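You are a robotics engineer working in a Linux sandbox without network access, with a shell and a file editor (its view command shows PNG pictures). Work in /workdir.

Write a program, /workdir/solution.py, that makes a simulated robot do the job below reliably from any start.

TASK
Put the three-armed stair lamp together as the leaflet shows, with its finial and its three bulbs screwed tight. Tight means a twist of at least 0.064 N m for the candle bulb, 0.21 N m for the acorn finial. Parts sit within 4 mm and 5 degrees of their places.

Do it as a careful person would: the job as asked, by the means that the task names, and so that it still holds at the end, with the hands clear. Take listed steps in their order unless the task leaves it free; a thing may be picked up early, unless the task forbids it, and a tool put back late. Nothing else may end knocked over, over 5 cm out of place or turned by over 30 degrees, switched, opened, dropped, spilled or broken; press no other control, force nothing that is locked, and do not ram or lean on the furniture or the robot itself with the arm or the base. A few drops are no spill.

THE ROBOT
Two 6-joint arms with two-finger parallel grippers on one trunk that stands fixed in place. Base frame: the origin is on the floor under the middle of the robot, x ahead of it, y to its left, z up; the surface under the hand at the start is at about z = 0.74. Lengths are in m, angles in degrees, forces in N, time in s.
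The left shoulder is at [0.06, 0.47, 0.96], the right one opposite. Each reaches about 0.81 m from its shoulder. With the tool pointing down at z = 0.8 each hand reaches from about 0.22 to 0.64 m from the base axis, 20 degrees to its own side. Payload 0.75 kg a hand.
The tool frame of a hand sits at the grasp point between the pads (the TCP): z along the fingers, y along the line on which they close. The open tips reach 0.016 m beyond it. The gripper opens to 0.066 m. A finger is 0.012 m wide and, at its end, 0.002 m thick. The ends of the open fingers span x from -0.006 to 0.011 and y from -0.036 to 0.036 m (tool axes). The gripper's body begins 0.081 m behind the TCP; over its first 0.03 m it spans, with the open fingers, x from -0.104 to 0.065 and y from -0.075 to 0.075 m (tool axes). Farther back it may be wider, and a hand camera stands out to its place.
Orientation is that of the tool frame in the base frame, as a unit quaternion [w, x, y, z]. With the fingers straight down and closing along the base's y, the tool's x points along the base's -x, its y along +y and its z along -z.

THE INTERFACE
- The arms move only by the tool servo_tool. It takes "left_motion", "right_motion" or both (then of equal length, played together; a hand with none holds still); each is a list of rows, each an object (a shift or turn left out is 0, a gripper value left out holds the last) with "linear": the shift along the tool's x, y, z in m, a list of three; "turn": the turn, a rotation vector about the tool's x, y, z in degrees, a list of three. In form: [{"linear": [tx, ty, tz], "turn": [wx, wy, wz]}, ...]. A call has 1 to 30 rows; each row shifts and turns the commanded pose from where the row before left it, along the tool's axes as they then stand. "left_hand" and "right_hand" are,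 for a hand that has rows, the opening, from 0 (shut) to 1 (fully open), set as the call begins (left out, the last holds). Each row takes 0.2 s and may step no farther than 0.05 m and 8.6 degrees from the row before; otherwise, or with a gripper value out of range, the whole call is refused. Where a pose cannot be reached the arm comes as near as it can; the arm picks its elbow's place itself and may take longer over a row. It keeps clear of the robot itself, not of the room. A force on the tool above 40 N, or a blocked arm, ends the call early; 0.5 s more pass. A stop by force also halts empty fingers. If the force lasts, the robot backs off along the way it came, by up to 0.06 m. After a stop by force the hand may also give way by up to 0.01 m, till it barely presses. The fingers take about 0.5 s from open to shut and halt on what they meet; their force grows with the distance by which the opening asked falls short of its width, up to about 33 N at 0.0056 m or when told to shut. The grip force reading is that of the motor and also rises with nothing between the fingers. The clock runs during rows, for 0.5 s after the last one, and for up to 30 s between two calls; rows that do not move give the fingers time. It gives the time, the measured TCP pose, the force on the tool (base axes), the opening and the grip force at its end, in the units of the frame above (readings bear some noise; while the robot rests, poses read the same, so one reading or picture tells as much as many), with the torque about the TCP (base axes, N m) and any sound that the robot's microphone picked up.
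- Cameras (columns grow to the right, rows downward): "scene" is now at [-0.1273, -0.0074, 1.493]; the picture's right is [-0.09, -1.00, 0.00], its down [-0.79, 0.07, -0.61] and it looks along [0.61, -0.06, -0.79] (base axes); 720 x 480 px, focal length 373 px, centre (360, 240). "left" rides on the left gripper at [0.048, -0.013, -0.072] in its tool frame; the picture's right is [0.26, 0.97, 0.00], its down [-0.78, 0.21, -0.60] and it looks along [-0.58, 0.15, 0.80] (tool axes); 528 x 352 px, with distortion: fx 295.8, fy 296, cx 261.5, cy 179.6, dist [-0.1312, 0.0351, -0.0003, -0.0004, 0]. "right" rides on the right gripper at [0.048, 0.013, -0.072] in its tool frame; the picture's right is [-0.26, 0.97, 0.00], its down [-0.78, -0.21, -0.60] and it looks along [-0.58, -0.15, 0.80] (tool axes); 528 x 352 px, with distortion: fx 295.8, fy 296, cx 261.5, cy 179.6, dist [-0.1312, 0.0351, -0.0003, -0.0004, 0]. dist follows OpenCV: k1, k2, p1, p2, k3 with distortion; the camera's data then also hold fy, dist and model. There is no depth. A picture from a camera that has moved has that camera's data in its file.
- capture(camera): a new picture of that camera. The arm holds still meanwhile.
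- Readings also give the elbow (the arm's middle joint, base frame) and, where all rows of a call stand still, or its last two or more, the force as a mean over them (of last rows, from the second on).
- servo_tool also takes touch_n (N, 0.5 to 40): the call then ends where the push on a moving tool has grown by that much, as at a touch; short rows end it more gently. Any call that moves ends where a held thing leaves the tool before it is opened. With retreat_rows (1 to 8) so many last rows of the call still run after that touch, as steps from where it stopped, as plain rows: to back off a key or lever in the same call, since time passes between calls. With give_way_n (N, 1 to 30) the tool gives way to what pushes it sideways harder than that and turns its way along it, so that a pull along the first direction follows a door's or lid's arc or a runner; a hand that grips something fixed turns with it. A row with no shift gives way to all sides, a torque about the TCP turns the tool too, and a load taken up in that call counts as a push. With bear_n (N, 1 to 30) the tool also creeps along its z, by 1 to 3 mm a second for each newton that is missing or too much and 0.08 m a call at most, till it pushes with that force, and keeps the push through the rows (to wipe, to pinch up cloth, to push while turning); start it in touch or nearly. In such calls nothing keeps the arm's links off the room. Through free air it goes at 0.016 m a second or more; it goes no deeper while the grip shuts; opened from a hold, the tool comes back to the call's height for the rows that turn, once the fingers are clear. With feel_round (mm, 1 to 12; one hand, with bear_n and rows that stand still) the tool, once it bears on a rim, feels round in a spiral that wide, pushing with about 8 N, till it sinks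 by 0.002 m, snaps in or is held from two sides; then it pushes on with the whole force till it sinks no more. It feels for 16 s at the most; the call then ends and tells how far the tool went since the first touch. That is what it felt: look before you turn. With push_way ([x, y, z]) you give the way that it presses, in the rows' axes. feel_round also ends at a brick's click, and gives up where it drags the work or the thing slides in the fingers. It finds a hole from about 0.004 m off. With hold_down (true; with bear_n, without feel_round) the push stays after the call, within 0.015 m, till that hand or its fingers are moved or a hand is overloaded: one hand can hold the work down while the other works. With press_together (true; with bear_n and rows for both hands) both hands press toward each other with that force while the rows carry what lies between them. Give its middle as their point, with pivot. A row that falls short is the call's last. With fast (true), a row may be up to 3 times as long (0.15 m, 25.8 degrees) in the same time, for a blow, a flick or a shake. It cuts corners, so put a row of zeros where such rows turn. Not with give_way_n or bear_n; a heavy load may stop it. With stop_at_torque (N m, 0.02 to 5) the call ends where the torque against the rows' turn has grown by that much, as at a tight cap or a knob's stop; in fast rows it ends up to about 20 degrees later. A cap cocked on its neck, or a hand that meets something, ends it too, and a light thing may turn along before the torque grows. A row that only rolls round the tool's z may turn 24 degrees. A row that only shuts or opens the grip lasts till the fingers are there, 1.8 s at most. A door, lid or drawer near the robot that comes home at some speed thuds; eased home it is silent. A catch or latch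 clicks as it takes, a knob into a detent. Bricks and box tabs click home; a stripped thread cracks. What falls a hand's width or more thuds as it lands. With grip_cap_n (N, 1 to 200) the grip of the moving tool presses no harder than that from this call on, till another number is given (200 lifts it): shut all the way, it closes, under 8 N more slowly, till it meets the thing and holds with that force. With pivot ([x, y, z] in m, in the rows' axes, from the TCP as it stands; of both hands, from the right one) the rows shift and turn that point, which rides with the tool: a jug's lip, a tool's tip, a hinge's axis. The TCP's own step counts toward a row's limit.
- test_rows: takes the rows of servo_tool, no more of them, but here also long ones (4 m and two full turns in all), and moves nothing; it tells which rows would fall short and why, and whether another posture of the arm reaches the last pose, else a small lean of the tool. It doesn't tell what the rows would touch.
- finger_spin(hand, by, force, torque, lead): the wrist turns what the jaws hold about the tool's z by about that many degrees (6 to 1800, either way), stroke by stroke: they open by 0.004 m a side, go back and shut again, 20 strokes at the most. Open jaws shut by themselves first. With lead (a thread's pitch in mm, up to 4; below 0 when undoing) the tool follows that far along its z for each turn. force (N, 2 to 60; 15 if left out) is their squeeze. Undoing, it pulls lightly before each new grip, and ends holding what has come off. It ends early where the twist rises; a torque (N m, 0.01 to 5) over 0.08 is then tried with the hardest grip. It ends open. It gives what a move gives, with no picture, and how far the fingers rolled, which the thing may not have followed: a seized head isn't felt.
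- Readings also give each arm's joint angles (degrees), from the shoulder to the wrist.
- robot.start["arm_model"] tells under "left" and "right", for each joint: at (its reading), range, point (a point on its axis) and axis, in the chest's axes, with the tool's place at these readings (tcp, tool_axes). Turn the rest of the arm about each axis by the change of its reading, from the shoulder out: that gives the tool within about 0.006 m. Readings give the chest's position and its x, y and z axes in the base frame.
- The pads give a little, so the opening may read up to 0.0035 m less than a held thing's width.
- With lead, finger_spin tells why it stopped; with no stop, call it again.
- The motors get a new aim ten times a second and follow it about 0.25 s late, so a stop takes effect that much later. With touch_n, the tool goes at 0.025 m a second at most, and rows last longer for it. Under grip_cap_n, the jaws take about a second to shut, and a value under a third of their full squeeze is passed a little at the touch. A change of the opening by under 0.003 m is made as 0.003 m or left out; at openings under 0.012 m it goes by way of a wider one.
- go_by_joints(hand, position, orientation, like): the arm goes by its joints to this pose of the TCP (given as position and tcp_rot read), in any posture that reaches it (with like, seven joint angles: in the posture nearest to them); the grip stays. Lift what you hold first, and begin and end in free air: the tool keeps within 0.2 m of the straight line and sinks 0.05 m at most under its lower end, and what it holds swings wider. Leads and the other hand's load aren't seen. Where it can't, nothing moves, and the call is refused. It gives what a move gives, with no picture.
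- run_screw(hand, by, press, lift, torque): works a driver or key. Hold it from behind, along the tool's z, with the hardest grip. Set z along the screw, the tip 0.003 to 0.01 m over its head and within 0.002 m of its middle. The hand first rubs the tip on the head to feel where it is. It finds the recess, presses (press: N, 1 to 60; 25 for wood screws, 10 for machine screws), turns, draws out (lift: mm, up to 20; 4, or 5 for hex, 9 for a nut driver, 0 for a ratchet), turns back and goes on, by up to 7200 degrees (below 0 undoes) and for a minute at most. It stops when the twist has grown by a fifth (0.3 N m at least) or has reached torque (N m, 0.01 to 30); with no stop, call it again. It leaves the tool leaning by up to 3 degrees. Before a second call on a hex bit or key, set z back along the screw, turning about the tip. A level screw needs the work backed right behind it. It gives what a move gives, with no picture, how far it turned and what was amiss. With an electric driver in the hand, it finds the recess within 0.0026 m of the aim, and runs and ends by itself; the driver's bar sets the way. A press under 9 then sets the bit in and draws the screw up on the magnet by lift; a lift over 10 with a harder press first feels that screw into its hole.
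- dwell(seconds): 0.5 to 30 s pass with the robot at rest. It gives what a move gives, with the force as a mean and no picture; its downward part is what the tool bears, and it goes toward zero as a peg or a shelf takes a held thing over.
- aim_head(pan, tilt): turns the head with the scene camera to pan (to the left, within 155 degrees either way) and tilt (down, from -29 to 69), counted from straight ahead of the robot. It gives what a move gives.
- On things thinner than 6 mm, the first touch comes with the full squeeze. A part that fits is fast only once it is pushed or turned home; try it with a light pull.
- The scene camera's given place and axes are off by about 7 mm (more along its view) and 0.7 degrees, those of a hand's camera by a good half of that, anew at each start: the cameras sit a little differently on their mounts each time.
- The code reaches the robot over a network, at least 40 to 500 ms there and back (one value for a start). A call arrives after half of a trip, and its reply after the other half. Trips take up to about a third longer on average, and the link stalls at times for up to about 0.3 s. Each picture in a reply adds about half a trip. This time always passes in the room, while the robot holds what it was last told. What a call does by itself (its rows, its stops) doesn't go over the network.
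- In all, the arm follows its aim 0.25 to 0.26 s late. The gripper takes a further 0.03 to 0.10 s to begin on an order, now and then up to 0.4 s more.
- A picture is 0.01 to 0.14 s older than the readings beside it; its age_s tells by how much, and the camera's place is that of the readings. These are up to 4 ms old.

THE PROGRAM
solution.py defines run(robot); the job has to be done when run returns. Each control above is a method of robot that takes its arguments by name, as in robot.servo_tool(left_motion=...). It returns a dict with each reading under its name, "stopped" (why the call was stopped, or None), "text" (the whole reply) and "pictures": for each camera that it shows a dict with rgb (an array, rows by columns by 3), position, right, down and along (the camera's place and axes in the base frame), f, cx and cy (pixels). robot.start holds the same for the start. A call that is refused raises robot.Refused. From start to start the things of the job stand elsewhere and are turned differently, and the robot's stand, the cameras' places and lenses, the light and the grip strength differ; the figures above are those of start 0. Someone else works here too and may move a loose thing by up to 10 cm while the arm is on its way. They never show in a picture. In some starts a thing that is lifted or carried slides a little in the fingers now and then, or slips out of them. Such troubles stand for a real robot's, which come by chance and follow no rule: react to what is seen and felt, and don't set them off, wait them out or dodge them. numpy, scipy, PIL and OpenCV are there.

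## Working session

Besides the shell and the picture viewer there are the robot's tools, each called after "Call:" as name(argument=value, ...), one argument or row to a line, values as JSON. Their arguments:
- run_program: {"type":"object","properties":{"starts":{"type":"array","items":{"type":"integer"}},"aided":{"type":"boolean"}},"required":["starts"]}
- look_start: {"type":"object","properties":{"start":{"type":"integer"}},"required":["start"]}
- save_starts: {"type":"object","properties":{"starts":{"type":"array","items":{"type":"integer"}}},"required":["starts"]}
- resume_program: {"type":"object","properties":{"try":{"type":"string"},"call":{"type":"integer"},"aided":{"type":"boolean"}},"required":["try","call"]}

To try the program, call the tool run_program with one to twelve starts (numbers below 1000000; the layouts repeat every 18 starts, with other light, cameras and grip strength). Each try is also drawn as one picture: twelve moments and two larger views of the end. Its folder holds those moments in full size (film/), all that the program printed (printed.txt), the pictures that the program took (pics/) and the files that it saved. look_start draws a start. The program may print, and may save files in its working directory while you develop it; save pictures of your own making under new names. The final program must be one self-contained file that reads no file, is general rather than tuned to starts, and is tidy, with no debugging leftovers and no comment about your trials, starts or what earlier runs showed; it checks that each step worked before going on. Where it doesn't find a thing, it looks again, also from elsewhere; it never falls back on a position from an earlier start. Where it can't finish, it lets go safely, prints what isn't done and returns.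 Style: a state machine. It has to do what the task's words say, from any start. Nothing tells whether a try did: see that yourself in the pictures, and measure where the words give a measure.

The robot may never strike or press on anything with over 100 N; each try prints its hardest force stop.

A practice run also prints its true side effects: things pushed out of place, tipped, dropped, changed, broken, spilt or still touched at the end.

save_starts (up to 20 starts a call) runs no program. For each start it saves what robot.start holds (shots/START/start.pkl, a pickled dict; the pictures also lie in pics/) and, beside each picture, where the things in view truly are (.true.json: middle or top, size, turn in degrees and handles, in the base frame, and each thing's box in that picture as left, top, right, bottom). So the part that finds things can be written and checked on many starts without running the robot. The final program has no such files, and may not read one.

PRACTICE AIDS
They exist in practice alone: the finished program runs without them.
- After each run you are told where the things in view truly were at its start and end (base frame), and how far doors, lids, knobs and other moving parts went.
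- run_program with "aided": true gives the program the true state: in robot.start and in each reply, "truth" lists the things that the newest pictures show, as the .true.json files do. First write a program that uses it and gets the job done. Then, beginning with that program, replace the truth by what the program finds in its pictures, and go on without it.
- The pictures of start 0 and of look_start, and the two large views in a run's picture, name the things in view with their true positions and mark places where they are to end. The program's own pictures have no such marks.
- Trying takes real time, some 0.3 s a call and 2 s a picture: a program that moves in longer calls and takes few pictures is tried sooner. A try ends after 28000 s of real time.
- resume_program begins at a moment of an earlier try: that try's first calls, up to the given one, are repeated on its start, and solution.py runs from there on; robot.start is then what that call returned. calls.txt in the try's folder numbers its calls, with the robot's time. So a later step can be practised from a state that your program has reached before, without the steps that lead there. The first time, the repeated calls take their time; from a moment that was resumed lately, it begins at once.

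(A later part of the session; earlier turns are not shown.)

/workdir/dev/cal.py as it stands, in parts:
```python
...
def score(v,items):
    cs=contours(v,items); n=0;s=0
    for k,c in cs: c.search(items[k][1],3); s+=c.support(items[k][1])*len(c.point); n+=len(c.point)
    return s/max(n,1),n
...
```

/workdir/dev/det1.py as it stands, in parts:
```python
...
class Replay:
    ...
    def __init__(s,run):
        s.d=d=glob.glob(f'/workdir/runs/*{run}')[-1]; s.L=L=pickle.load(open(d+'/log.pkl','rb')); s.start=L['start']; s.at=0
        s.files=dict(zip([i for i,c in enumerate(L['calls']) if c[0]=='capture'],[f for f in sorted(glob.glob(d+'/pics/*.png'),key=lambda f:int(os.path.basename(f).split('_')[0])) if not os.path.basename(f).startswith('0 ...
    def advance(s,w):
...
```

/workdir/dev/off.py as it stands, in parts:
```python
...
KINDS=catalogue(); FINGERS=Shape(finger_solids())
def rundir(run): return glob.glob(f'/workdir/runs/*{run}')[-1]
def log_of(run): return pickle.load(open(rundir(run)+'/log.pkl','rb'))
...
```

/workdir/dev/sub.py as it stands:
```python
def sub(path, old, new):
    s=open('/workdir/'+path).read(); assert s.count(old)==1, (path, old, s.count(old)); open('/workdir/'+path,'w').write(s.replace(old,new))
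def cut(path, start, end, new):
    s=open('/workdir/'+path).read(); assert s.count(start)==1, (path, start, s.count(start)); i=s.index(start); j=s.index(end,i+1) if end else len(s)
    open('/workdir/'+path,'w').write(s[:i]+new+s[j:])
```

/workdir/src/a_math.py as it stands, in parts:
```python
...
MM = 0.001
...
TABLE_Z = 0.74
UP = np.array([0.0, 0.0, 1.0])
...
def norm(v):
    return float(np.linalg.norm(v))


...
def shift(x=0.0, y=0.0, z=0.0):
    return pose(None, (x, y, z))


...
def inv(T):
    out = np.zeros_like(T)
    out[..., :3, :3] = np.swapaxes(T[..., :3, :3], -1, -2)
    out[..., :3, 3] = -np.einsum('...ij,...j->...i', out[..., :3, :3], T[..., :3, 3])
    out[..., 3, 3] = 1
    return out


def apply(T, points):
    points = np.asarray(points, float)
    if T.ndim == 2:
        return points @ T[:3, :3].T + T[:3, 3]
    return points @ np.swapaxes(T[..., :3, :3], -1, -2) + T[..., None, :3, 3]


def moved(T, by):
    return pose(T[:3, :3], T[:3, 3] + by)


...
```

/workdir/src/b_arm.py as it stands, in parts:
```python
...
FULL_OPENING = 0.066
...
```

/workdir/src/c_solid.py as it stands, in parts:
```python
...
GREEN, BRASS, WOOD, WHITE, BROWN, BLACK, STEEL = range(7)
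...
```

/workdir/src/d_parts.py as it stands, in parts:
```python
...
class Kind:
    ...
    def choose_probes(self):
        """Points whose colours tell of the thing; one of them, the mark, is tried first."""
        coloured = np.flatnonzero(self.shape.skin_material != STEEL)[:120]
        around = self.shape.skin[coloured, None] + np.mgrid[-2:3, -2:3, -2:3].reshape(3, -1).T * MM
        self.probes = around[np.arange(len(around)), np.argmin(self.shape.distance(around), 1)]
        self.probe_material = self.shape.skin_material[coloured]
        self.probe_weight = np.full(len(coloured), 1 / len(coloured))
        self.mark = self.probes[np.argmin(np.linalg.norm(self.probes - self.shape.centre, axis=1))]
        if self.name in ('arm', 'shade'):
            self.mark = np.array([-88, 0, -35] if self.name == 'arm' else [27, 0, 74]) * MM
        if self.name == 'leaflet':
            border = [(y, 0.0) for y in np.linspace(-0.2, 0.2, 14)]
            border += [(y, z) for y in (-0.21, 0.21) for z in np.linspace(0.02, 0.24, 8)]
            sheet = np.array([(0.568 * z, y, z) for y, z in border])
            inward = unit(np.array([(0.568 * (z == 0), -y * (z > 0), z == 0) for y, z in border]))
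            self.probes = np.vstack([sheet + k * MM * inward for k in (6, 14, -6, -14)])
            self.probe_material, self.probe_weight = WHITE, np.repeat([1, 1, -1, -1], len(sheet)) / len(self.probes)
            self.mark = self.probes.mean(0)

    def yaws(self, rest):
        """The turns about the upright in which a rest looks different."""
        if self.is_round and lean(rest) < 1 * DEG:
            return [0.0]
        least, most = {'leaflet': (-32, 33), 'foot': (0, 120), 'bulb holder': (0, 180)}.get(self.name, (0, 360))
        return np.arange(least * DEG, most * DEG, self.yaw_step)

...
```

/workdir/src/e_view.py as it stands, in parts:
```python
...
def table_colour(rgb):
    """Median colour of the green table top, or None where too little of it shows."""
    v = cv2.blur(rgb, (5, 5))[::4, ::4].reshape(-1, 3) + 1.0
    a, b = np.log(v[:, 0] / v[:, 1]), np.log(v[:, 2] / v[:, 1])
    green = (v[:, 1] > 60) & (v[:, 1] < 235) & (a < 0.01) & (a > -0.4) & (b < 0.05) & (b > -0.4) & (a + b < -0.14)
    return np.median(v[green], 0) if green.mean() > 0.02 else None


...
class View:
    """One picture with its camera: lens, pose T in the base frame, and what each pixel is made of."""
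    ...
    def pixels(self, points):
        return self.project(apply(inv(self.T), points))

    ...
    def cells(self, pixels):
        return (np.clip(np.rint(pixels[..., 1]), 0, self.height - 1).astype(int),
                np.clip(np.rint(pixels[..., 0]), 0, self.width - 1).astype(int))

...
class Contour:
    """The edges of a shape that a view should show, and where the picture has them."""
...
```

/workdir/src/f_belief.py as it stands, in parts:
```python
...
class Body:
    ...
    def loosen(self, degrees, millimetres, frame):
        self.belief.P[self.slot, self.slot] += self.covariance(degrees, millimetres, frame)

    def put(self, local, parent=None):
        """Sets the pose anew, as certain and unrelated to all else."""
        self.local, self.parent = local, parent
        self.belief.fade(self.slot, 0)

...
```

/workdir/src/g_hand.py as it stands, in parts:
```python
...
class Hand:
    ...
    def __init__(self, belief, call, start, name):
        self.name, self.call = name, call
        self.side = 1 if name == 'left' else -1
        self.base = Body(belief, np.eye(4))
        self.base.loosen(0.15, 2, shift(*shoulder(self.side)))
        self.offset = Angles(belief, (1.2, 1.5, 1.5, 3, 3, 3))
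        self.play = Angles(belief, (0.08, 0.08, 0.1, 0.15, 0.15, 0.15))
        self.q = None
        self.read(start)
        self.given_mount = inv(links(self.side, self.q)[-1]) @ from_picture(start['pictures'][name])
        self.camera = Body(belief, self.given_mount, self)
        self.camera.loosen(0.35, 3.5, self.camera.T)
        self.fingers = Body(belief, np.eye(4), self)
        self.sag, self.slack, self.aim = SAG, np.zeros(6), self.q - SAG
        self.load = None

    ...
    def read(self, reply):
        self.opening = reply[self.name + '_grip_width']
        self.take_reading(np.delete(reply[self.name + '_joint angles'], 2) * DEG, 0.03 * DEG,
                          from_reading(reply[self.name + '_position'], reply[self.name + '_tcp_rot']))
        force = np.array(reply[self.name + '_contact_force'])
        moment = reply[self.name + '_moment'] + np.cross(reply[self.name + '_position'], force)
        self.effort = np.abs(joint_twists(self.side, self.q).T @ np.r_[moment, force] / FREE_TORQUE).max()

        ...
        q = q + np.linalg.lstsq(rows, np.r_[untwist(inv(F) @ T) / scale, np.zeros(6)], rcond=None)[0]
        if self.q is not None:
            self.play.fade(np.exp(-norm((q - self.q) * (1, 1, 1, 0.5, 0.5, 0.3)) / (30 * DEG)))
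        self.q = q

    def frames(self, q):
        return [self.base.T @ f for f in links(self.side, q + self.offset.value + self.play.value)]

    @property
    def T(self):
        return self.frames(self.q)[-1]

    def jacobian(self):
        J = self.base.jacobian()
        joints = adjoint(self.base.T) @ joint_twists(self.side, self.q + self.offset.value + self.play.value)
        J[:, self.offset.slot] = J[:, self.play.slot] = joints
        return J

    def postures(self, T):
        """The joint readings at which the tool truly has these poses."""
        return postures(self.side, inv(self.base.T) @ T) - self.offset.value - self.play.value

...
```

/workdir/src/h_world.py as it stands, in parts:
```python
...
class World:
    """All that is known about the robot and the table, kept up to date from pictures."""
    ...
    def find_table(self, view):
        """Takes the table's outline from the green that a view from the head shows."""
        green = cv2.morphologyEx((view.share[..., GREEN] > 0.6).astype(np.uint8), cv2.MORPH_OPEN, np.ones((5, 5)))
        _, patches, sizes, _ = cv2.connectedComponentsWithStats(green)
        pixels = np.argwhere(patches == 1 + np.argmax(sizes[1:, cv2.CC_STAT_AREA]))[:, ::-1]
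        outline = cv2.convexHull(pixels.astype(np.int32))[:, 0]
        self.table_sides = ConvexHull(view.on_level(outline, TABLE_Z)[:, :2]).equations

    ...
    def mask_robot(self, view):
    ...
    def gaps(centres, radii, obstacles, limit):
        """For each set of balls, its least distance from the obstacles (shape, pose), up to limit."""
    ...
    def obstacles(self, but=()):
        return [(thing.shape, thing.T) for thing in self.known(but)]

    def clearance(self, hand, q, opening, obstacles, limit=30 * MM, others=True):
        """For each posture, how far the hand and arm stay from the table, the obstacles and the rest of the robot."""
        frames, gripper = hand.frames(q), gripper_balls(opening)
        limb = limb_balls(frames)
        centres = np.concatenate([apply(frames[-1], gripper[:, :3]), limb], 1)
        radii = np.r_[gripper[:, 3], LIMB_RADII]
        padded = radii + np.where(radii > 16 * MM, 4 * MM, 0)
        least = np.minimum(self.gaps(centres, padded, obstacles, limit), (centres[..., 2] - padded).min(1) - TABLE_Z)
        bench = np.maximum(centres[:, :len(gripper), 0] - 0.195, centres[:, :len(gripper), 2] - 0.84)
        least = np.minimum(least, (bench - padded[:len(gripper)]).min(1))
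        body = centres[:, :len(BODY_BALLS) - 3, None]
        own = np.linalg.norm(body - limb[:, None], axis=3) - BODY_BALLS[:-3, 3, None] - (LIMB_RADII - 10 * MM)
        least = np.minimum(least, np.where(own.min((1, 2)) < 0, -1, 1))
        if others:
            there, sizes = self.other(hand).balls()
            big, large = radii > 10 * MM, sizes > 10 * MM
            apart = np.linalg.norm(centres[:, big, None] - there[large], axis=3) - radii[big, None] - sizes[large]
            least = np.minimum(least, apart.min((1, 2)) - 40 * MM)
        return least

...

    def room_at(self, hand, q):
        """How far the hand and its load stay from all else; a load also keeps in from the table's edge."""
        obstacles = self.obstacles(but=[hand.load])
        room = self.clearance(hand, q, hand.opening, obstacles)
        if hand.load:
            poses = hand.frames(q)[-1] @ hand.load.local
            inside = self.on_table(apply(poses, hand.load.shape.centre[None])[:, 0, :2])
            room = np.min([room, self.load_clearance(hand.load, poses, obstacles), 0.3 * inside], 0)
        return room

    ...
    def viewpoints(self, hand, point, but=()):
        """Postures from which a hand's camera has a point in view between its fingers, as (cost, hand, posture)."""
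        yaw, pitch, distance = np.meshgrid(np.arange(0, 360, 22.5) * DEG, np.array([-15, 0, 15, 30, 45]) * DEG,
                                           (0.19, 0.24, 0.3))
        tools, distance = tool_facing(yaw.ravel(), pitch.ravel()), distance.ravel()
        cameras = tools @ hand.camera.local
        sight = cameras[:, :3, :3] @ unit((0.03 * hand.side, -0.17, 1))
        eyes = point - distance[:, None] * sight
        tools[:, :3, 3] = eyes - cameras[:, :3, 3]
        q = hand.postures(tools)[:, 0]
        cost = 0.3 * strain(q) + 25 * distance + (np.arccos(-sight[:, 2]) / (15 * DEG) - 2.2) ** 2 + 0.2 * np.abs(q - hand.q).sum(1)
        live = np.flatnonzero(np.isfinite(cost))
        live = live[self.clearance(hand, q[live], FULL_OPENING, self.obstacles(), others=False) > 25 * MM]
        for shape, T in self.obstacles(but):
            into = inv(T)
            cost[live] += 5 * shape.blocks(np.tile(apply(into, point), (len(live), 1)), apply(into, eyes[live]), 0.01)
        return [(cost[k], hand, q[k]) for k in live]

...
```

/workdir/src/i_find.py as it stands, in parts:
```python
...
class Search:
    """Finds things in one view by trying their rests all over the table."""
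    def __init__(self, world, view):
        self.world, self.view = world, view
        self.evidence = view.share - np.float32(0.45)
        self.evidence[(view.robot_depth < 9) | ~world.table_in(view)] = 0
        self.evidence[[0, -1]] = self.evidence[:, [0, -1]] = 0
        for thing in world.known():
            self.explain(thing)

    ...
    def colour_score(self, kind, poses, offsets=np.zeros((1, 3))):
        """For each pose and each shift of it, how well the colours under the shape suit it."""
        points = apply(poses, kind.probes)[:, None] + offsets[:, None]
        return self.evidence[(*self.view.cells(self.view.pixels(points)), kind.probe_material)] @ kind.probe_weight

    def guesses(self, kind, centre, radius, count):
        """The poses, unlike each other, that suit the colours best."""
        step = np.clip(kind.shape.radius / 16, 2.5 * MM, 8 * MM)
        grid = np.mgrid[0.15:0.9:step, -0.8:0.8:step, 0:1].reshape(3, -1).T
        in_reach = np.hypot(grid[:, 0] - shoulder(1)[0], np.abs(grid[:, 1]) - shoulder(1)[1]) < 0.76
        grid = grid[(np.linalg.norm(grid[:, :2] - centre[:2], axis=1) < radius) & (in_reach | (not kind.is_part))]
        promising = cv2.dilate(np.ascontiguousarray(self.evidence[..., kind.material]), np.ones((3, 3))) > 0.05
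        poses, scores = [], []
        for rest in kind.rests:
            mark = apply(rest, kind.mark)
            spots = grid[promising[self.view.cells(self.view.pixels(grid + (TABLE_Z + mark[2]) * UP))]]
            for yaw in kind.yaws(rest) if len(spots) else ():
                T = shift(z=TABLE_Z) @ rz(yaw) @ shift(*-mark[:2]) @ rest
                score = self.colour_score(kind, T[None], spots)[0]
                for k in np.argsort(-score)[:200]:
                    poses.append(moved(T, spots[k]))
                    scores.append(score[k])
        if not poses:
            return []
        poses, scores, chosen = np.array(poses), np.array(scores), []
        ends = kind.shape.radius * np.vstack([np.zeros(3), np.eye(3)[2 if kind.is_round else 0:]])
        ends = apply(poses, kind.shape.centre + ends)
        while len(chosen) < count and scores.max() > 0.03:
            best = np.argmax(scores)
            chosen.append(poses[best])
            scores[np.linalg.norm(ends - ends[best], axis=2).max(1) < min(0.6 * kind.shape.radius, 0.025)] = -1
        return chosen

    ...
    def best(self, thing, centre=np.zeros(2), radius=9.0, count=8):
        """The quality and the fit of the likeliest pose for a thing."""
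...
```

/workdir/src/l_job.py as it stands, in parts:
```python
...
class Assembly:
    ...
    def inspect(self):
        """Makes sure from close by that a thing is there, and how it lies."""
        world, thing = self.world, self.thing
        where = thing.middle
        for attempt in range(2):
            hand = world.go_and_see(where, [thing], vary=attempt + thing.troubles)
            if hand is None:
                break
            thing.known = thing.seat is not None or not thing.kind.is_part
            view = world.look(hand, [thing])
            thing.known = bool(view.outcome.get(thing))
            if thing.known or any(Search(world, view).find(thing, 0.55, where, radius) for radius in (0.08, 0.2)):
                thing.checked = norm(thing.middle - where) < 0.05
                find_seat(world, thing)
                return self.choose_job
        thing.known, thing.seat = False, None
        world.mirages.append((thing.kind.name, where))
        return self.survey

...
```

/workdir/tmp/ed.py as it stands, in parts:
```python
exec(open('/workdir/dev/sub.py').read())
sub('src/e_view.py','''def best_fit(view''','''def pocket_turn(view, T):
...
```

View /workdir/tmp/a.png

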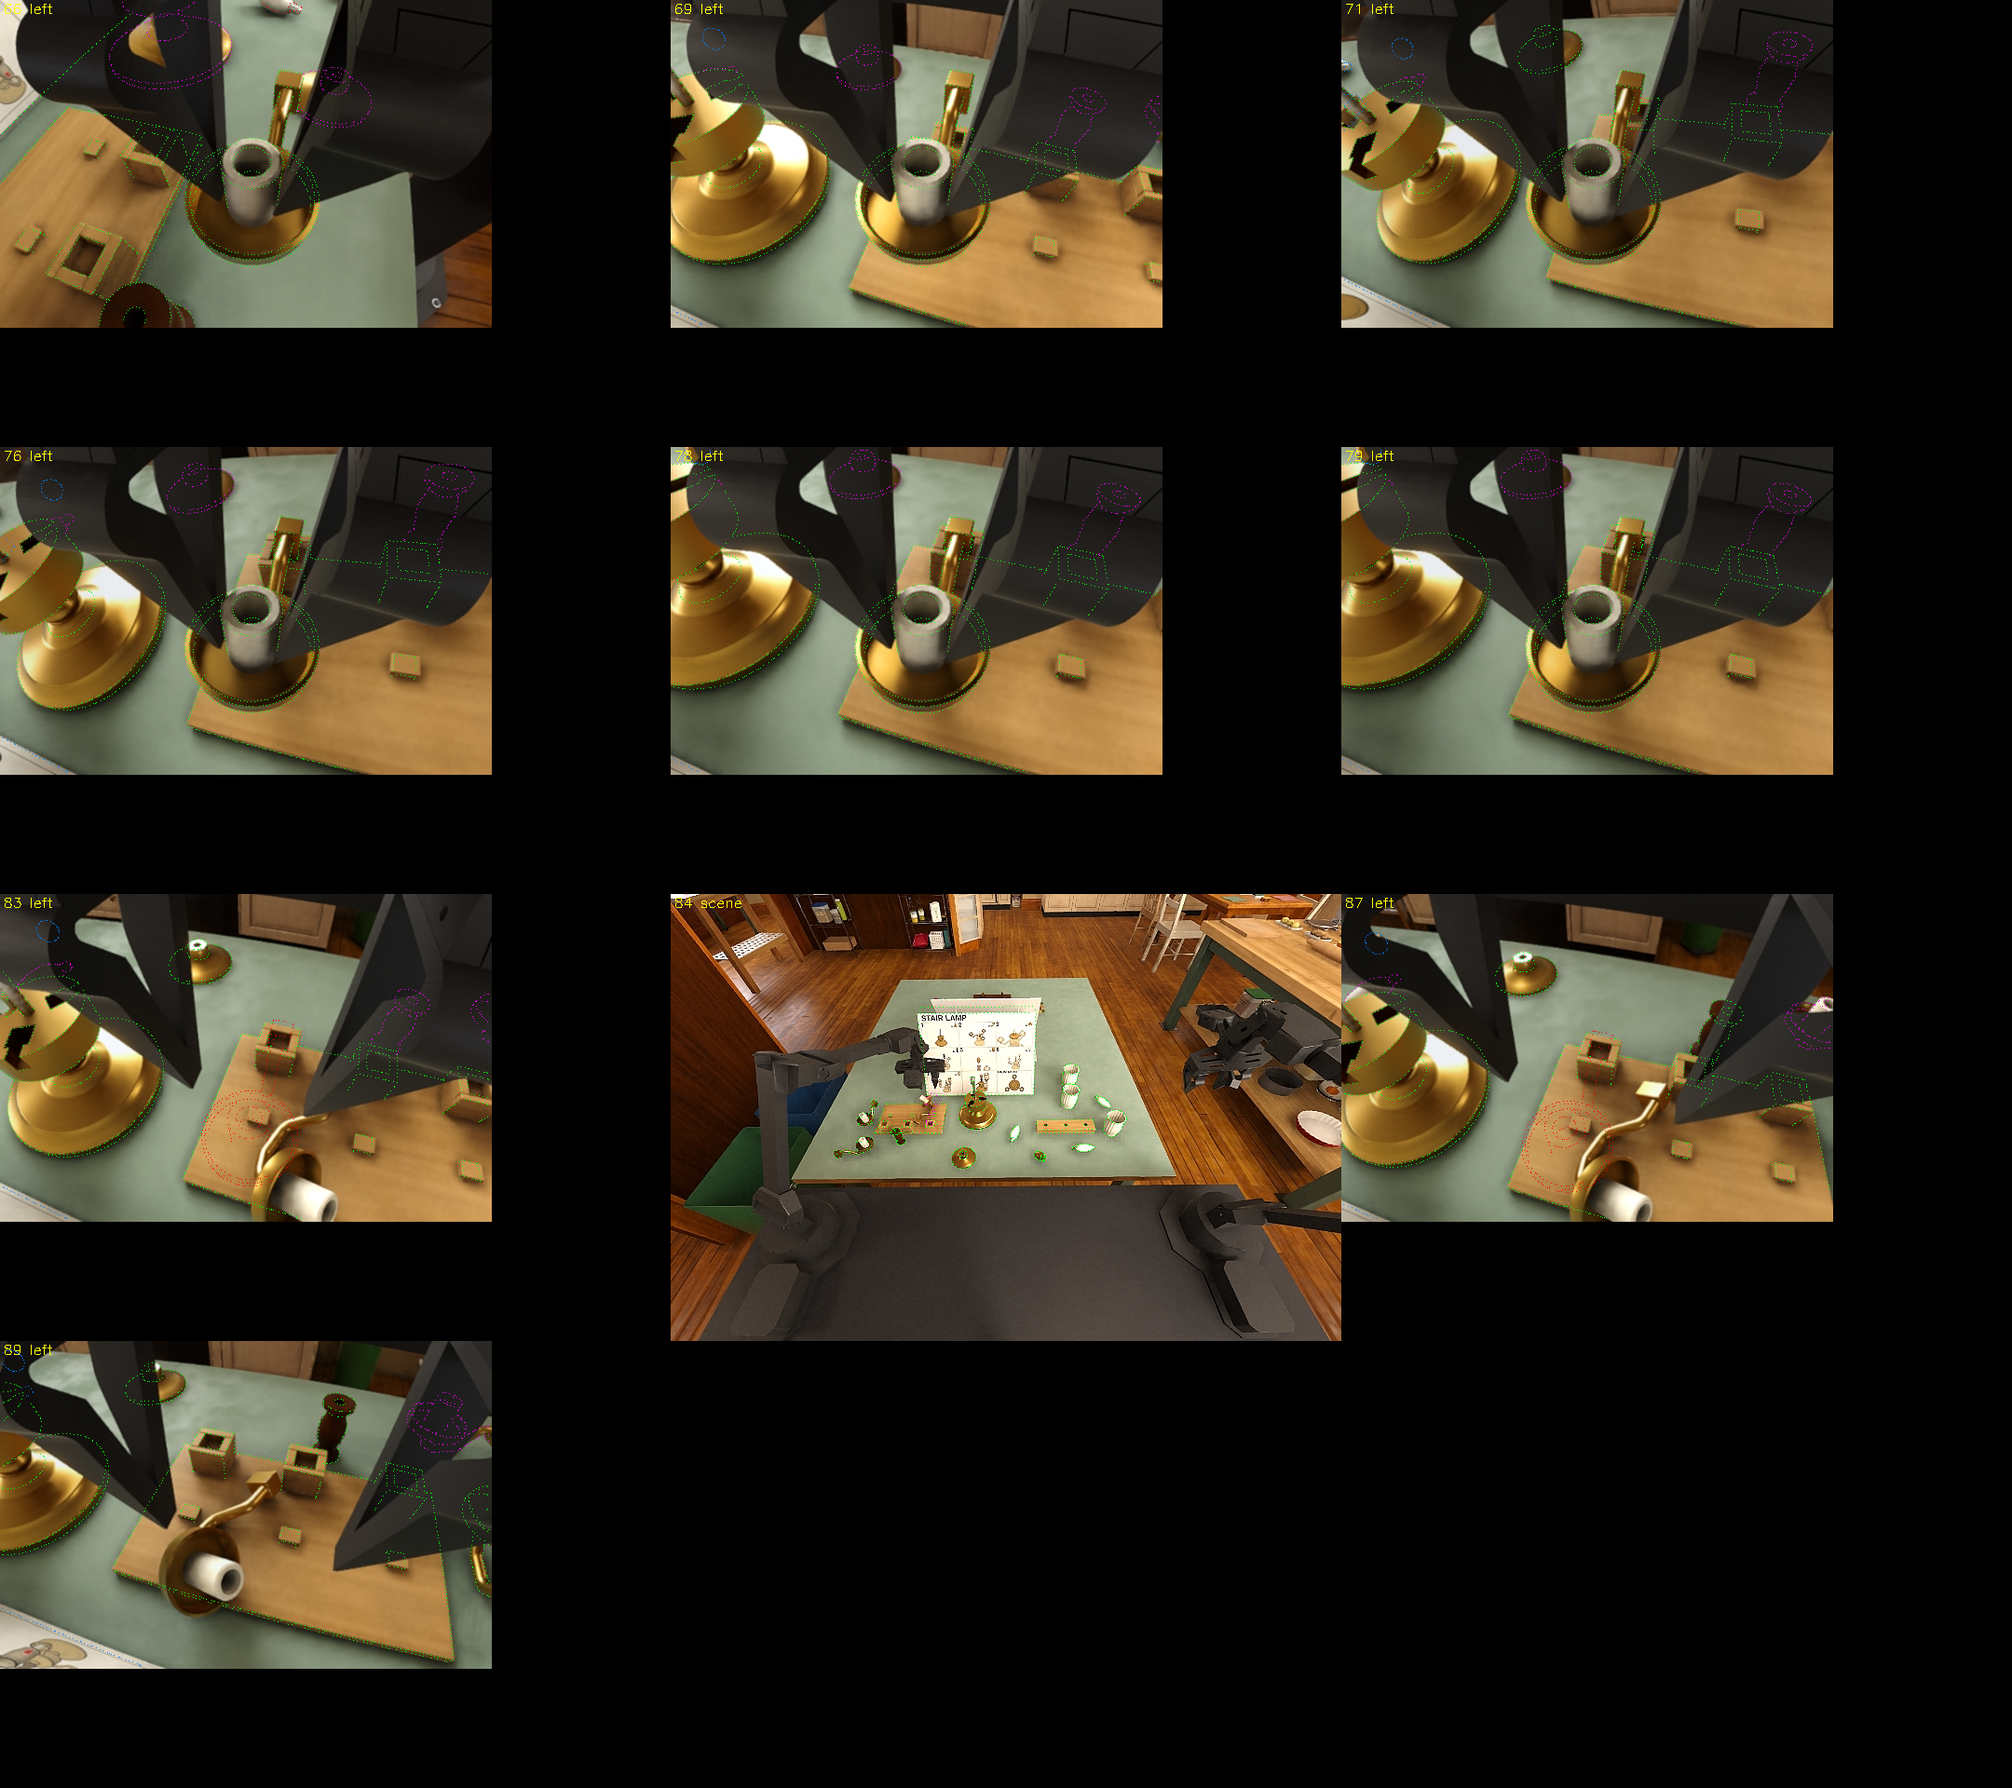

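```bash
cd /workdir && rm -f tmp/a.png && cat >> dev/off.py <<'E'


def pic_files(run):
    import os
    d=rundir(run); L=log_of(run)
    return dict(zip([i+1 for i,c in enumerate(L['calls']) if c[0]=='capture'],[f for f in sorted(glob.glob(d+'/pics/*.png'),key=lambda f:int(os.path.basename(f).split('_')[0])) if not os.path.basename(f).startswith('000')]))

_W={}
def scene_at(run,call):
    """(world, view, truth) as believed at a look of a run; hands are posed roughly"""
    import copy
    L=log_of(run); n=next(n for n in L['notes'] if n[0]=='look' and n[1]==call); files=pic_files(run)
    class R: start=L['start']; Refused=Exception
    global catalogue
    catalogue=lambda: KINDS
    if run not in _W: _W[run]=World(R)
    w=_W[run]
    def view_of(n):
        cam=n[2]; p=dict(L['calls'][n[1]-1][2]['pictures'][cam]); p['rgb']=cv2.imread(files[n[1]])[:,:,::-1]
        c=table_colour(p['rgb']); v=View(p,n[3],np.array([137.,150,124]) if c is None else c); return v
    if w.table_sides is None: w.find_table(view_of(next(n for n in L['notes'] if n[0]=='look')))
    r=next(c[2] for c in L['calls'][:call][::-1] if c[0]!='capture' and not isinstance(c[2],str))
    for h,(T,o,off) in zip(w.hands,n[5]):
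        h.read(r); h.offset.value=off.copy(); h.play.value*=0; h.base.local=np.eye(4); h.base.local=T@inv(h.T)
    v=view_of(n); v.camera=w.eye if n[2]=='scene' else w.hands[n[2]=='right'].camera
    v.camera.local=inv(v.camera.parent.T)@v.T
    w.belief.P*=0
    for t in w.things: t.known=False; t.put(np.eye(4))
    for i,name,T,o in n[4]: w.things[i].known=True; w.things[i].put(T)
    v.camera.loosen(0.3,2,v.T)
    w.mask_robot(v)
    return w,v,L['calls'][call-1][2].get('truth',[])

def draw(v,shape,T,im,col):
    for x,y in Contour(v,shape,T,(),spacing=3).found: im[int(y+.5),int(x+.5)]=col

def montage(ims,cols,scale=1,path='/workdir/tmp/a.png'):
    h,w=max(i.shape[0] for i in ims),max(i.shape[1] for i in ims); rows=-(-len(ims)//cols); out=np.zeros((rows*h,cols*w,3),np.uint8)
    for k,i in enumerate(ims): out[k//cols*h:k//cols*h+i.shape[0],k%cols*w:k%cols*w+i.shape[1]]=i
    cv2.imwrite(path,cv2.resize(out[:,:,::-1],None,fx=scale,fy=scale,interpolation=cv2.INTER_AREA if scale<1 else cv2.INTER_CUBIC))
E
cat > tmp/s1.py <<'E'
exec(open('/workdir/dev/off.py').read())
ims=[]
for run,c in (('018_start46',52),('018_start46',61),('018_start45',29),('018_start45',55)):
    w,v,tr=scene_at(run,c); t=w.things[6]; t.known=False
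    x=min((x for x in tr if x['name']=='fluted shade'),key=lambda x:norm(np.array(x['centre'][:2])-((.598,-.155) if '46' in run else (.526,-.126))))
    s=Search(w,v); T=shift(*x['centre'][:2],TABLE_Z)
    gs=s.guesses(t.kind,T[:3,3],.08,8)
    print(run,c,'true colour',s.colour_score(t.kind,T[None])[0,0].round(2),[(np.round(apply(g,t.shape.centre)*1e3).astype(int).tolist(),s.colour_score(t.kind,g[None])[0,0].round(2).item()) for g in gs])
    im=v.rgb.copy(); draw(v,t.shape,T,im,(255,0,0)); draw(v,t.shape,gs[0],im,(0,0,255)); ims+= [im[::-1,::-1]]
    ims+=[np.dstack([np.clip(128+250*s.evidence[...,WHITE],0,255).astype(np.uint8)]*3)[::-1,::-1]]
montage(ims,4,.62)
E
python3 tmp/s1.py
```

```text
018_start46 52 true colour 0.13 [([600, -162, 769], 0.33), ([605, -159, 769], 0.29), ([605, -165, 769], 0.29), ([606, -170, 769], 0.25), ([595, -157, 769], 0.24), ([602, -162, 769], 0.23), ([611, -154, 769], 0.23), ([612, -162, 769], 0.23)]
018_start46 61 true colour 0.02 [([608, -163, 769], 0.24), ([614, -174, 769], 0.24), ([606, -169, 769], 0.21), ([596, -171, 769], 0.2), ([618, -171, 769], 0.2), ([607, -155, 769], 0.19), ([618, -164, 769], 0.17), ([609, -176, 769], 0.17)]
018_start45 29 true colour 0.15 [([582, -90, 769], 0.18), ([538, -109, 769], 0.18), ([583, -86, 769], 0.16), ([593, -108, 769], 0.14), ([535, -120, 769], 0.13), ([539, -104, 769], 0.13), ([535, -110, 769], 0.11), ([537, -114, 769], 0.11)]
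018_start45 55 true colour 0.27 [([536, -113, 769], 0.21), ([544, -121, 769], 0.2), ([537, -127, 769], 0.2), ([532, -119, 769], 0.2), ([547, -115, 769], 0.18), ([543, -128, 769], 0.18), ([535, -119, 769], 0.17), ([549, -109, 769], 0.16)]
```

View /workdir/tmp/a.png

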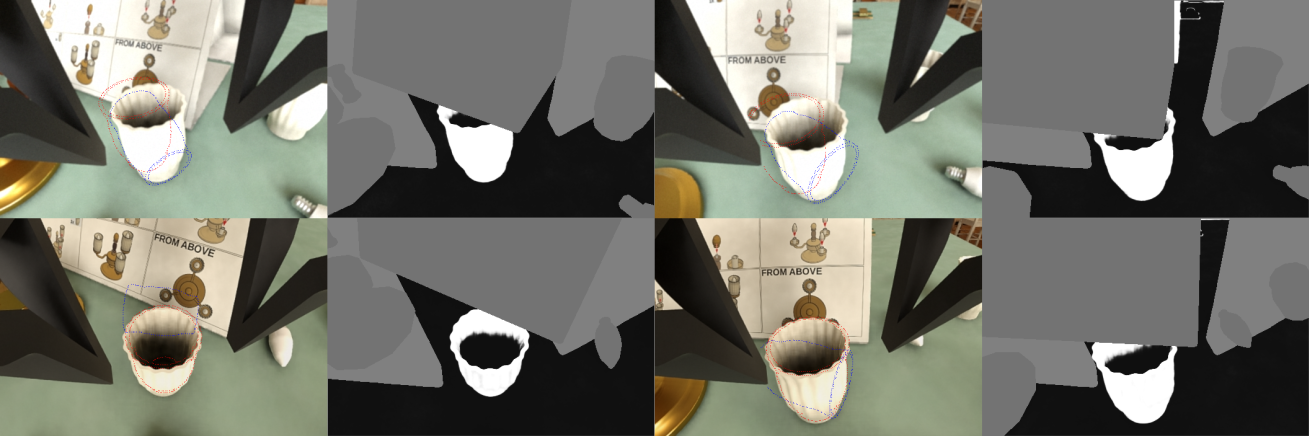

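```bash
cd /workdir && python3 - <<'P'
exec(open('dev/sub.py').read())
sub('src/i_find.py', """        self.evidence[(view.robot_depth""", """        self.evidence[..., WHITE] *= np.clip((view.signal[..., 0] - 0.45) / 0.3, 0.1, 1)  # a shade is dark inside
        self.evidence[(view.robot_depth""")
sub('src/i_find.py', """            mark = apply(rest, kind.mark)
            spots = grid[promising[self.view.cells(self.view.pixels(grid + (TABLE_Z + mark[2]) * UP))]]
""", """            mark = apply(rest, kind.mark)
            heights = (10 * MM, 40 * MM, 70 * MM) if kind.name == 'shade' else (mark[2],)
            spots = grid[np.any([promising[self.view.cells(self.view.pixels(grid + (TABLE_Z + z) * UP))]
                                 for z in heights], 0)]
""")
sub('src/i_find.py', """                for k in np.argsort(-score)[:200]:
                    poses.append(moved(T, spots[k]))
                    scores.append(score[k])
""", """                for k in np.argsort(-score)[:200]:
                    poses.append(moved(T, spots[k]))
                    scores.append(score[k] + 0.1 * (len(kind.yaws(rest)) == 1))
""")
sub('src/d_parts.py', """        if self.name in ('arm', 'shade'):
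            self.mark = np.array([-88, 0, -35] if self.name == 'arm' else [27, 0, 74]) * MM
""", """        if self.name in ('arm', 'shade'):
            self.mark = np.array([-88, 0, -35] if self.name == 'arm' else [0, 0, 40]) * MM
""")
sub('src/h_world.py', """        least = np.minimum(self.gaps(centres, padded, obstacles, limit), (centres[..., 2] - padded).min(1) - TABLE_Z)
""", """        least = np.minimum(self.gaps(centres, padded, obstacles, limit), (centres[..., 2] - padded).min(1) - floor)
""")
sub('src/h_world.py', "limit=30 * MM, others=True):", "limit=30 * MM, others=True, floor=TABLE_Z):")
sub('src/h_world.py', "        room = self.clearance(hand, q, hand.opening, obstacles)\n", "        room = self.clearance(hand, q, hand.opening, obstacles, floor=self.safe_level)\n")
sub('src/h_world.py', """        live = live[self.clearance(hand, q[live], FULL_OPENING, self.obstacles(), others=False) > 25 * MM]
""", """        room = self.clearance(hand, q[live], FULL_OPENING, self.obstacles(), others=False, floor=self.safe_level)
        live = live[room > 25 * MM]
""")
sub('src/h_world.py', """    def room_at(self, hand, q):""", """    @property
    def safe_level(self):
        \"\"\"The height to keep above: while the place of a part is in doubt, it may stand anywhere.\"\"\"
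        return TABLE_Z + 65 * MM * any(thing.kind.is_part and not thing.checked for thing in self.things)

    def room_at(self, hand, q):""")
sub('src/l_job.py', "        thing.known, thing.seat = False, None\n", "        thing.known, thing.checked, thing.seat = False, False, None\n")
P
cat > tmp/s2.py <<'E'
exec(open('/workdir/dev/off.py').read())
for run,cs in (('018_start46',(4,52,54,58,61,63,72)),('018_start45',(4,29,31,35,55,57,70,73))):
  for c in cs:
    w,v,tr=scene_at(run,c); t=w.things[6]; t.known=False
    x=min((x for x in tr if x['name']=='fluted shade'),key=lambda x:norm(np.array(x['centre'][:2])-((.598,-.155) if '46' in run else (.526,-.126))))
    t0=time.time(); s=Search(w,v); q,fit=s.best(t,np.array(x['centre']),.2 if v.camera is not w.eye else 9)
    print(run,c,v.width,round(q,2),fit and np.round((apply(fit.T,t.shape.centre)-x['centre'])*1e3),round(time.time()-t0,1))
E
python3 tmp/s2.py; ls runs/018_start43/ckpt* runs/018_start47/ckpt* | tr '\n' ' '
```

```text
018_start46 4 720 0.74 [ 76. 361.  -1.] 6.5
018_start46 52 528 0.81 [ -5. -17.   0.] 0.9
018_start46 54 528 0.81 [ -4. -17.   0.] 0.8
018_start46 58 720 0.82 [ -2. -18.  -1.] 1.2
018_start46 61 528 0.81 [ -4. -18.   0.] 0.8
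018_start46 63 528 0.81 [ -4. -17.   0.] 0.9
018_start46 72 528 0.77 [ -3. -17.   1.] 0.9
018_start45 4 720 0.76 [116. 340.  -8.] 5.5
018_start45 29 528 0.76 [-4. -1.  2.] 0.9
018_start45 31 528 0.78 [-4. -1.  2.] 0.9
018_start45 35 720 0.81 [-2. -1.  1.] 1.0
018_start45 55 528 0.86 [-3. -0.  1.] 0.9
018_start45 57 528 0.83 [-3. -0.  0.] 1.0
018_start45 70 720 0.48 [-3. -0.  1.] 0.8
018_start45 73 528 0.76 [-3. -0.  1.] 0.9
runs/018_start43/ckpt_101.pkl runs/018_start43/ckpt_104.pkl runs/018_start43/ckpt_107.pkl runs/018_start43/ckpt_110.pkl runs/018_start43/ckpt_113.pkl runs/018_start43/ckpt_58.pkl runs/018_start43/ckpt_90.pkl runs/018_start43/ckpt_95.pkl runs/018_start43/ckpt_98.pkl runs/018_start47/ckpt_110.pkl runs/018_start47/ckpt_133.pkl runs/018_start47/ckpt_162.pkl runs/018_start47/ckpt_207.pkl runs/018_start47/ckpt_222.pkl runs/018_start47/ckpt_255.pkl runs/018_start47/ckpt_271.pkl runs/018_start47/ckpt_382.pkl runs/018_start47/ckpt_403.pkl runs/018_start47/ckpt_445.pkl runs/018_start47/ckpt_493.pkl runs/018_start47/ckpt_52.pkl runs/018_start47/ckpt_522.pkl runs/018_start47/ckpt_567.pkl runs/018_start47/ckpt_598.pkl runs/018_start47/ckpt_620.pkl runs/018_start47/ckpt_652.pkl runs/018_start47/ckpt_682.pkl runs/018_start47/ckpt_708.pkl runs/018_start47/ckpt_716.pkl runs/018_start47/ckpt_719.pkl runs/018_start47/ckpt_722.pkl runs/018_start47/ckpt_725.pkl runs/018_start47/ckpt_728.pkl runs/018_start47/ckpt_731.pkl runs/018_start47/ckpt_84.pkl 
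```

```bash
cd /workdir && python3 dev/lg.py 018_start45 108 312 | grep -vE "STATE (choose_job|inspect|sweep)|find" | cut -c1-190 | head -60
```

```text
108 in hand [ 0.96 -0.14  0.68 -0.05  0.24  0.07] sag [-0.01  1.8   1.02 -0.08 -0.    0.05]
108 STATE set_down
108 put cover on None [ 525. -200.  740.] cost 0.0 [30.21 50.92 64.69 -0.07 64.03 -4.35]
112   seen [-1.14  5.38 47.81] virtual [-1.37  5.94 48.19] tilt [ 0.93 -0.39  0.7 ] F [ 0.1  0.  -0.2] e 0.1
115   seen [-1.42 -0.21 13.77] virtual [-1.36  0.71 13.77] tilt [-0.33 -0.08  0.24] F [-2.5 -1.4 -0.7] e 0.5
119   hover [-0.82 -0.33  4.62] virtual [-0.82 -0.33  4.62] tilt [ 0.07 -0.34 -0.05] F [ 1.2  1.  -0.5] e 0.2
120   pressed [0.06 0.23 0.54] virtual [ 0.01 -0.01 -2.37] tilt [ 0.06 -0.33  0.08] F [-4.9 -2.7  3.5] e 0.7
121   seen [ 0.04 -0.36  0.52] virtual [-0.01 -0.01 -2.39] tilt [-0.03 -0.24  0.06] F [-4.9 -2.7  3.5] e 0.7
121 STATE let_go
125 released True None 0.11 [([0.528, -0.2, 0.754], -112.0, 0, [0.74, 0.768])]
126 site [330.  90.] cost 7.3 False []
126 STATE take
126 take foot 3 left pitch 30.0 yaw 345.0 cost 0.34 [ 45.45  36.87  80.17 -16.05  35.05  32.03]
133 TROUBLE the foot is not where it was
133 STATE recover
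137 pockets turned -25.0 0.04
141 site [330.  90.] cost 6.7 False []
141 STATE take
141 take foot 3 left pitch 30.0 yaw 345.0 cost 0.5 [ 49.24  25.05 101.52 -24.84  27.66  45.02]
151 settled [-0.    0.21 -0.18 -0.04 -0.36  0.2 ]
152 grip 7.7 7.6
152 STATE slide_foot
152 drag [-95.98  -9.51   0.  ] -9.59 [ 2.4 -4.1 -0.2]
154 drag [-75.91 -19.94  -0.  ] -7.83 [ 9.3 -2.3  0.1]
156 drag [-46.66 -15.87  -0.  ] -6.35 [9.  0.2 0.3]
158 drag [-14.33  -5.76  -0.  ] -5.55 [ 8.3 -0.7  1.2]
160 drag [-0.6  0.3 -0. ] -5.37 [ 6.3  0.3 -0.2]
164 released True None 0.01 [([0.334, 0.089, 0.834], -95.0, 0, [0.74, 0.928])]
164 site [330.68  89.9 ] cost 1.74 True []
164 STATE take
164 take arm 7 left pitch 25.0 yaw 180.0 cost 1.2 [  -9.15   30.88  106.17   17.38   63.58 -156.79]
175 settled [ 0.49 -0.87  0.03 -0.26 -0.06 -0.25]
176 grip 15.4 15.6
178 in hand [ 0.42 -0.67 -0.68  0.51 -1.66  0.9 ] sag [ 0.09  1.42  0.58 -0.33 -0.35  0.32]
178 STATE set_down
178 put arm on foot [267.8    1.08 857.2 ] cost 1.47 [ 65.12  39.45  73.5  -19.12  80.59 125.01]
184   seen [ 1.79  3.04 48.18] virtual [ 1.31  2.88 48.39] tilt [ 0.51 -1.22  0.44] F [ 0.4 -0.2  0.2] e 0.3
186   seen [ 1.61 -4.3  30.9 ] virtual [ 0.79 -4.34 30.7 ] tilt [-9.17 -8.88  0.58] F [-2.2  3.4  0. ] e 0.6
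189   hover [ 3.33 -2.92 24.34] virtual [ 3.32 -2.95 24.33] tilt [-9.03 -9.22  0.48] F [ 1.  -1.9 -0.9] e 0.2
190   pressed [ 4.12 -2.32 19.01] virtual [ 3.05 -3.03 16.32] tilt [-8.59 -9.49  0.03] F [ 0.3 -3.7  9.3] e 2.7
191   pressed [ 2.97 -2.15 18.73] virtual [-2.38  2.37 15.81] tilt [-9.   -9.33 -0.1 ] F [-5.  3.  3.] e 1.2
192   seen [ 2.4  -2.43 19.18] virtual [-3.17  2.12 16.13] tilt [-9.3  -7.3  -0.06] F [-5.  3.  3.] e 1.2
194   seen [ 2.36 -1.61 22.45] virtual [-1.27  0.14 11.42] tilt [-0.05  1.55 -0.31] F [-2.   0.6 10.9] e 2.8
196   seen [ 0.1  -6.3  30.04] virtual [-0.42 -6.4  30.13] tilt [-1.14  2.38  0.28] F [ 0.9  0.  -3.7] e 1.0
199   seen [ 5.31 -1.46 35.33] virtual [ 4.8  -1.66 35.13] tilt [-8.84 -9.2  -0.17] F [ 0.9  0.8 -0.6] e 0.7
203   hover [ 2.85 -3.19 23.55] virtual [ 2.82 -3.24 23.55] tilt [-8.94 -9.12 -0.25] F [ 1.  -1.2  0. ] e 0.3
204   pressed [ 3.34 -2.61 19.24] virtual [ 3.03 -3.05 16.31] tilt [-8.85 -9.26 -0.32] F [-1.5 -0.8  8.6] e 2.3
205   pressed [ 3.22 -2.6  19.  ] virtual [-2.37  2.37 15.82] tilt [-9.52 -8.95 -0.51] F [-5.9  4.8  5.4] e 1.1
206   seen [ 3.22 -2.52 19.33] virtual [-2.75  2.37 15.98] tilt [-9.72 -8.1  -0.43] F [-5.9  4.8  5.4] e 1.1
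208   seen [ 3.32 -1.72 22.35] virtual [-0.79  0.05 11.25] tilt [-0.1   0.44  0.18] F [-4.5  3.8  6.2] e 1.2
210   seen [-9.01 -4.63 24.27] virtual [-9.52 -4.65 23.93] tilt [-0.86  8.32  0.45] F [ 0.1  0.1 -2.9] e 0.8
212   seen [ 2.67 -2.02 36.62] virtual [ 1.91 -1.84 36.52] tilt [-8.63 -8.83 -0.15] F [-1.7  2.1 -1.5] e 0.6
217   hover [ 2.87 -3.67 24.05] virtual [ 2.83 -3.72 24.05] tilt [-8.05 -9.17 -0.36] F [ 0.3 -1.  -0.6] e 0.2
218   pressed [ 2.76 -3.41 17.73] virtual [ 3.   -3.04 16.31] tilt [-7.57 -9.42 -0.39] F [ 0.8 -0.3 -1. ] e 0.4
219   pressed [ 0.78 -3.38 16.91] virtual [-2.39  2.36 15.81] tilt [-8.6  -9.14 -0.53] F [-4.   5.6 -2.2] e 1.2
220   seen [ 1.29 -3.21 17.2 ] virtual [-2.23  2.27 16.02] tilt [-8.58 -9.05 -0.45] F [-4.   5.6 -2.2] e 1.2
222   seen [-2.65  1.54 14.27] virtual [-1.5   0.48 10.68] tilt [0.22 1.15 0.53] F [ 1.  -2.2  2.9] e 0.9
223   pressed [-2.85  1.57 14.09] virtual [ 0.01 -0.02  9.02] tilt [0.56 1.17 0.49] F [ 1.6 -1.2  5.2] e 1.5
224   wiggled [ 0.42 -1.36 13.86] virtual [ 0.04 -0.03  8.01] tilt [ 0.31 -0.31  0.56] F [-0.8  0.1  0.4] e 0.2
225   seen [-0.18 -1.27 13.75] virtual [-0.84  0.31  8.06] tilt [0.35 0.87 0.51] F [-0.8  0.1  0.4] e 0.2
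```

```bash
cd /workdir && python3 dev/lg.py 018_start45 225 246 -c | cut -c1-200; rm -f tmp/a.png; python3 dev/ov.py 018_start45 "[222,225,229,230,233]" 3 0.8 
```

```text
225 > capture left
225   seen [-0.18 -1.27 13.75] virtual [-0.84  0.31  8.06] tilt [0.35 0.87 0.51] F [-0.8  0.1  0.4] e 0.2
225 STATE let_go
226 > servo_tool left rows3 {} t325 p[312.3  65.4 861.4] F[ 1.6 -0.6 -0.3] M[ 0.07 -0.04  0.  ] w15.4 g25 
227 > servo_tool left rows3 {'left_hand': 0.5696969696969696, 'grip_cap_n': 200} t326 p[312.3  65.4 861.5] F[ 1.4 -1.3 -1.3] M[ 0.01  0.06 -0.01] w37.4 g0 
228 > servo_tool left rows7 {} t328 p[304.6  58.1 909. ] F[-0.1  0.3 -1.9] M[-0.01 -0.04  0.  ] w37.4 g0 
229 > capture left
229 released False [ 0.5  -0.61 12.46] 0.98 []
230 > capture scene
230 STATE choose_job
230 STATE inspect
231 > go_by_joints left rows0 {} t330 p[270.5 -14.5 946.2] F[-2.5  5.4 -1.4] M[-0.03 -0.01  0.09] w37.4 g0 
232 > servo_tool left rows3 {'left_hand': 1.0, 'grip_cap_n': 200} t332 p[270.1 -15.3 946.6] F[-2.2  2.8 -0.7] M[ 0.03 -0.01  0.05] w66.1 g0 
233 > capture left
233 find arm 7 -0.67 [288.05  27.99 837.34]
233 find arm 7 -0.67 [288.05  27.99 837.34]
234 > go_by_joints left rows0 {} t334 p[223.6   5.7 925.8] F[ 1.2 -5.1 -1. ] M[0.03 0.01 0.05] w66.1 g0 
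235 > capture left
235 find arm 7 -0.96 [287.68  29.32 840.18]
235 find arm 7 -0.81 [404.86  81.47 818.88]
235 STATE survey
236 > go_by_joints left rows0 {} t337 p[ 367.7  239.7 1024.9] F[ 2.4 -2.   0.3] M[-0.04 -0.05  0.06] w66.1 g0 
237 > go_by_joints left rows0 {} t338 p[ 320.3  446.9 1062.3] F[ 2.6 -0.2  0.8] M[ 0.04 -0.05  0.02] w66.1 g0 
238 > aim_head right rows0 {'pan': 15, 'tilt': 55} t340 p[ 316.2 -447.5 1062.8] F[ 0.7 -0.6 -0.3] M[ 0.01  0.02 -0.01] w47.3 g0 
239 > capture scene
239 find arm 7 -0.73 [487.98 416.62 783.67]
239 STATE sweep
240 > go_by_joints right rows0 {} t344 p[ 395.7 -241.6  990.2] F[-1.5 -1.2 -0.6] M[ 0.    0.06 -0.04] w47.3 g0 
241 > go_by_joints right rows0 {} t345 p[289.4  -6.9 837.5] F[-0.9 -2.9  1.5] M[-0.04  0.01  0.01] w47.3 g0 
242 > servo_tool right rows3 {'right_hand': 1.0, 'grip_cap_n': 200} t347 p[290.4  -5.1 837.2] F[-1.4 -4.3  0.7] M[ 0.08 -0.01 -0.03] w66.1 g0 
243 > capture right
243 find arm 7 0.0 None
243 STATE sweep
244 > go_by_joints right rows0 {} t348 p[325.4   4.8 857.8] F[ 1.5  2.6 -0.8] M[-0.02  0.02 -0.03] w66.1 g0 
245 > capture right
245 find arm 7 0.09 [411.88 286.32 767.98]
245 STATE sweep
246 > go_by_joints right rows0 {} t351 p[ 306.1 -130.4  843.8] F[ 1.4  2.3 -1.8] M[-0.03  0.02  0.02] w66.1 g0 
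['222 left', '225 left', '229 left', '230 scene', '233 left']
```

```bash
cd /workdir && rm -f tmp/a.png; python3 dev/ov.py 018_start45 "[184,192,206,220,225,229]" 3 0.9
```

```text
['184 left', '192 left', '206 left', '220 left', '225 left', '229 left']
```

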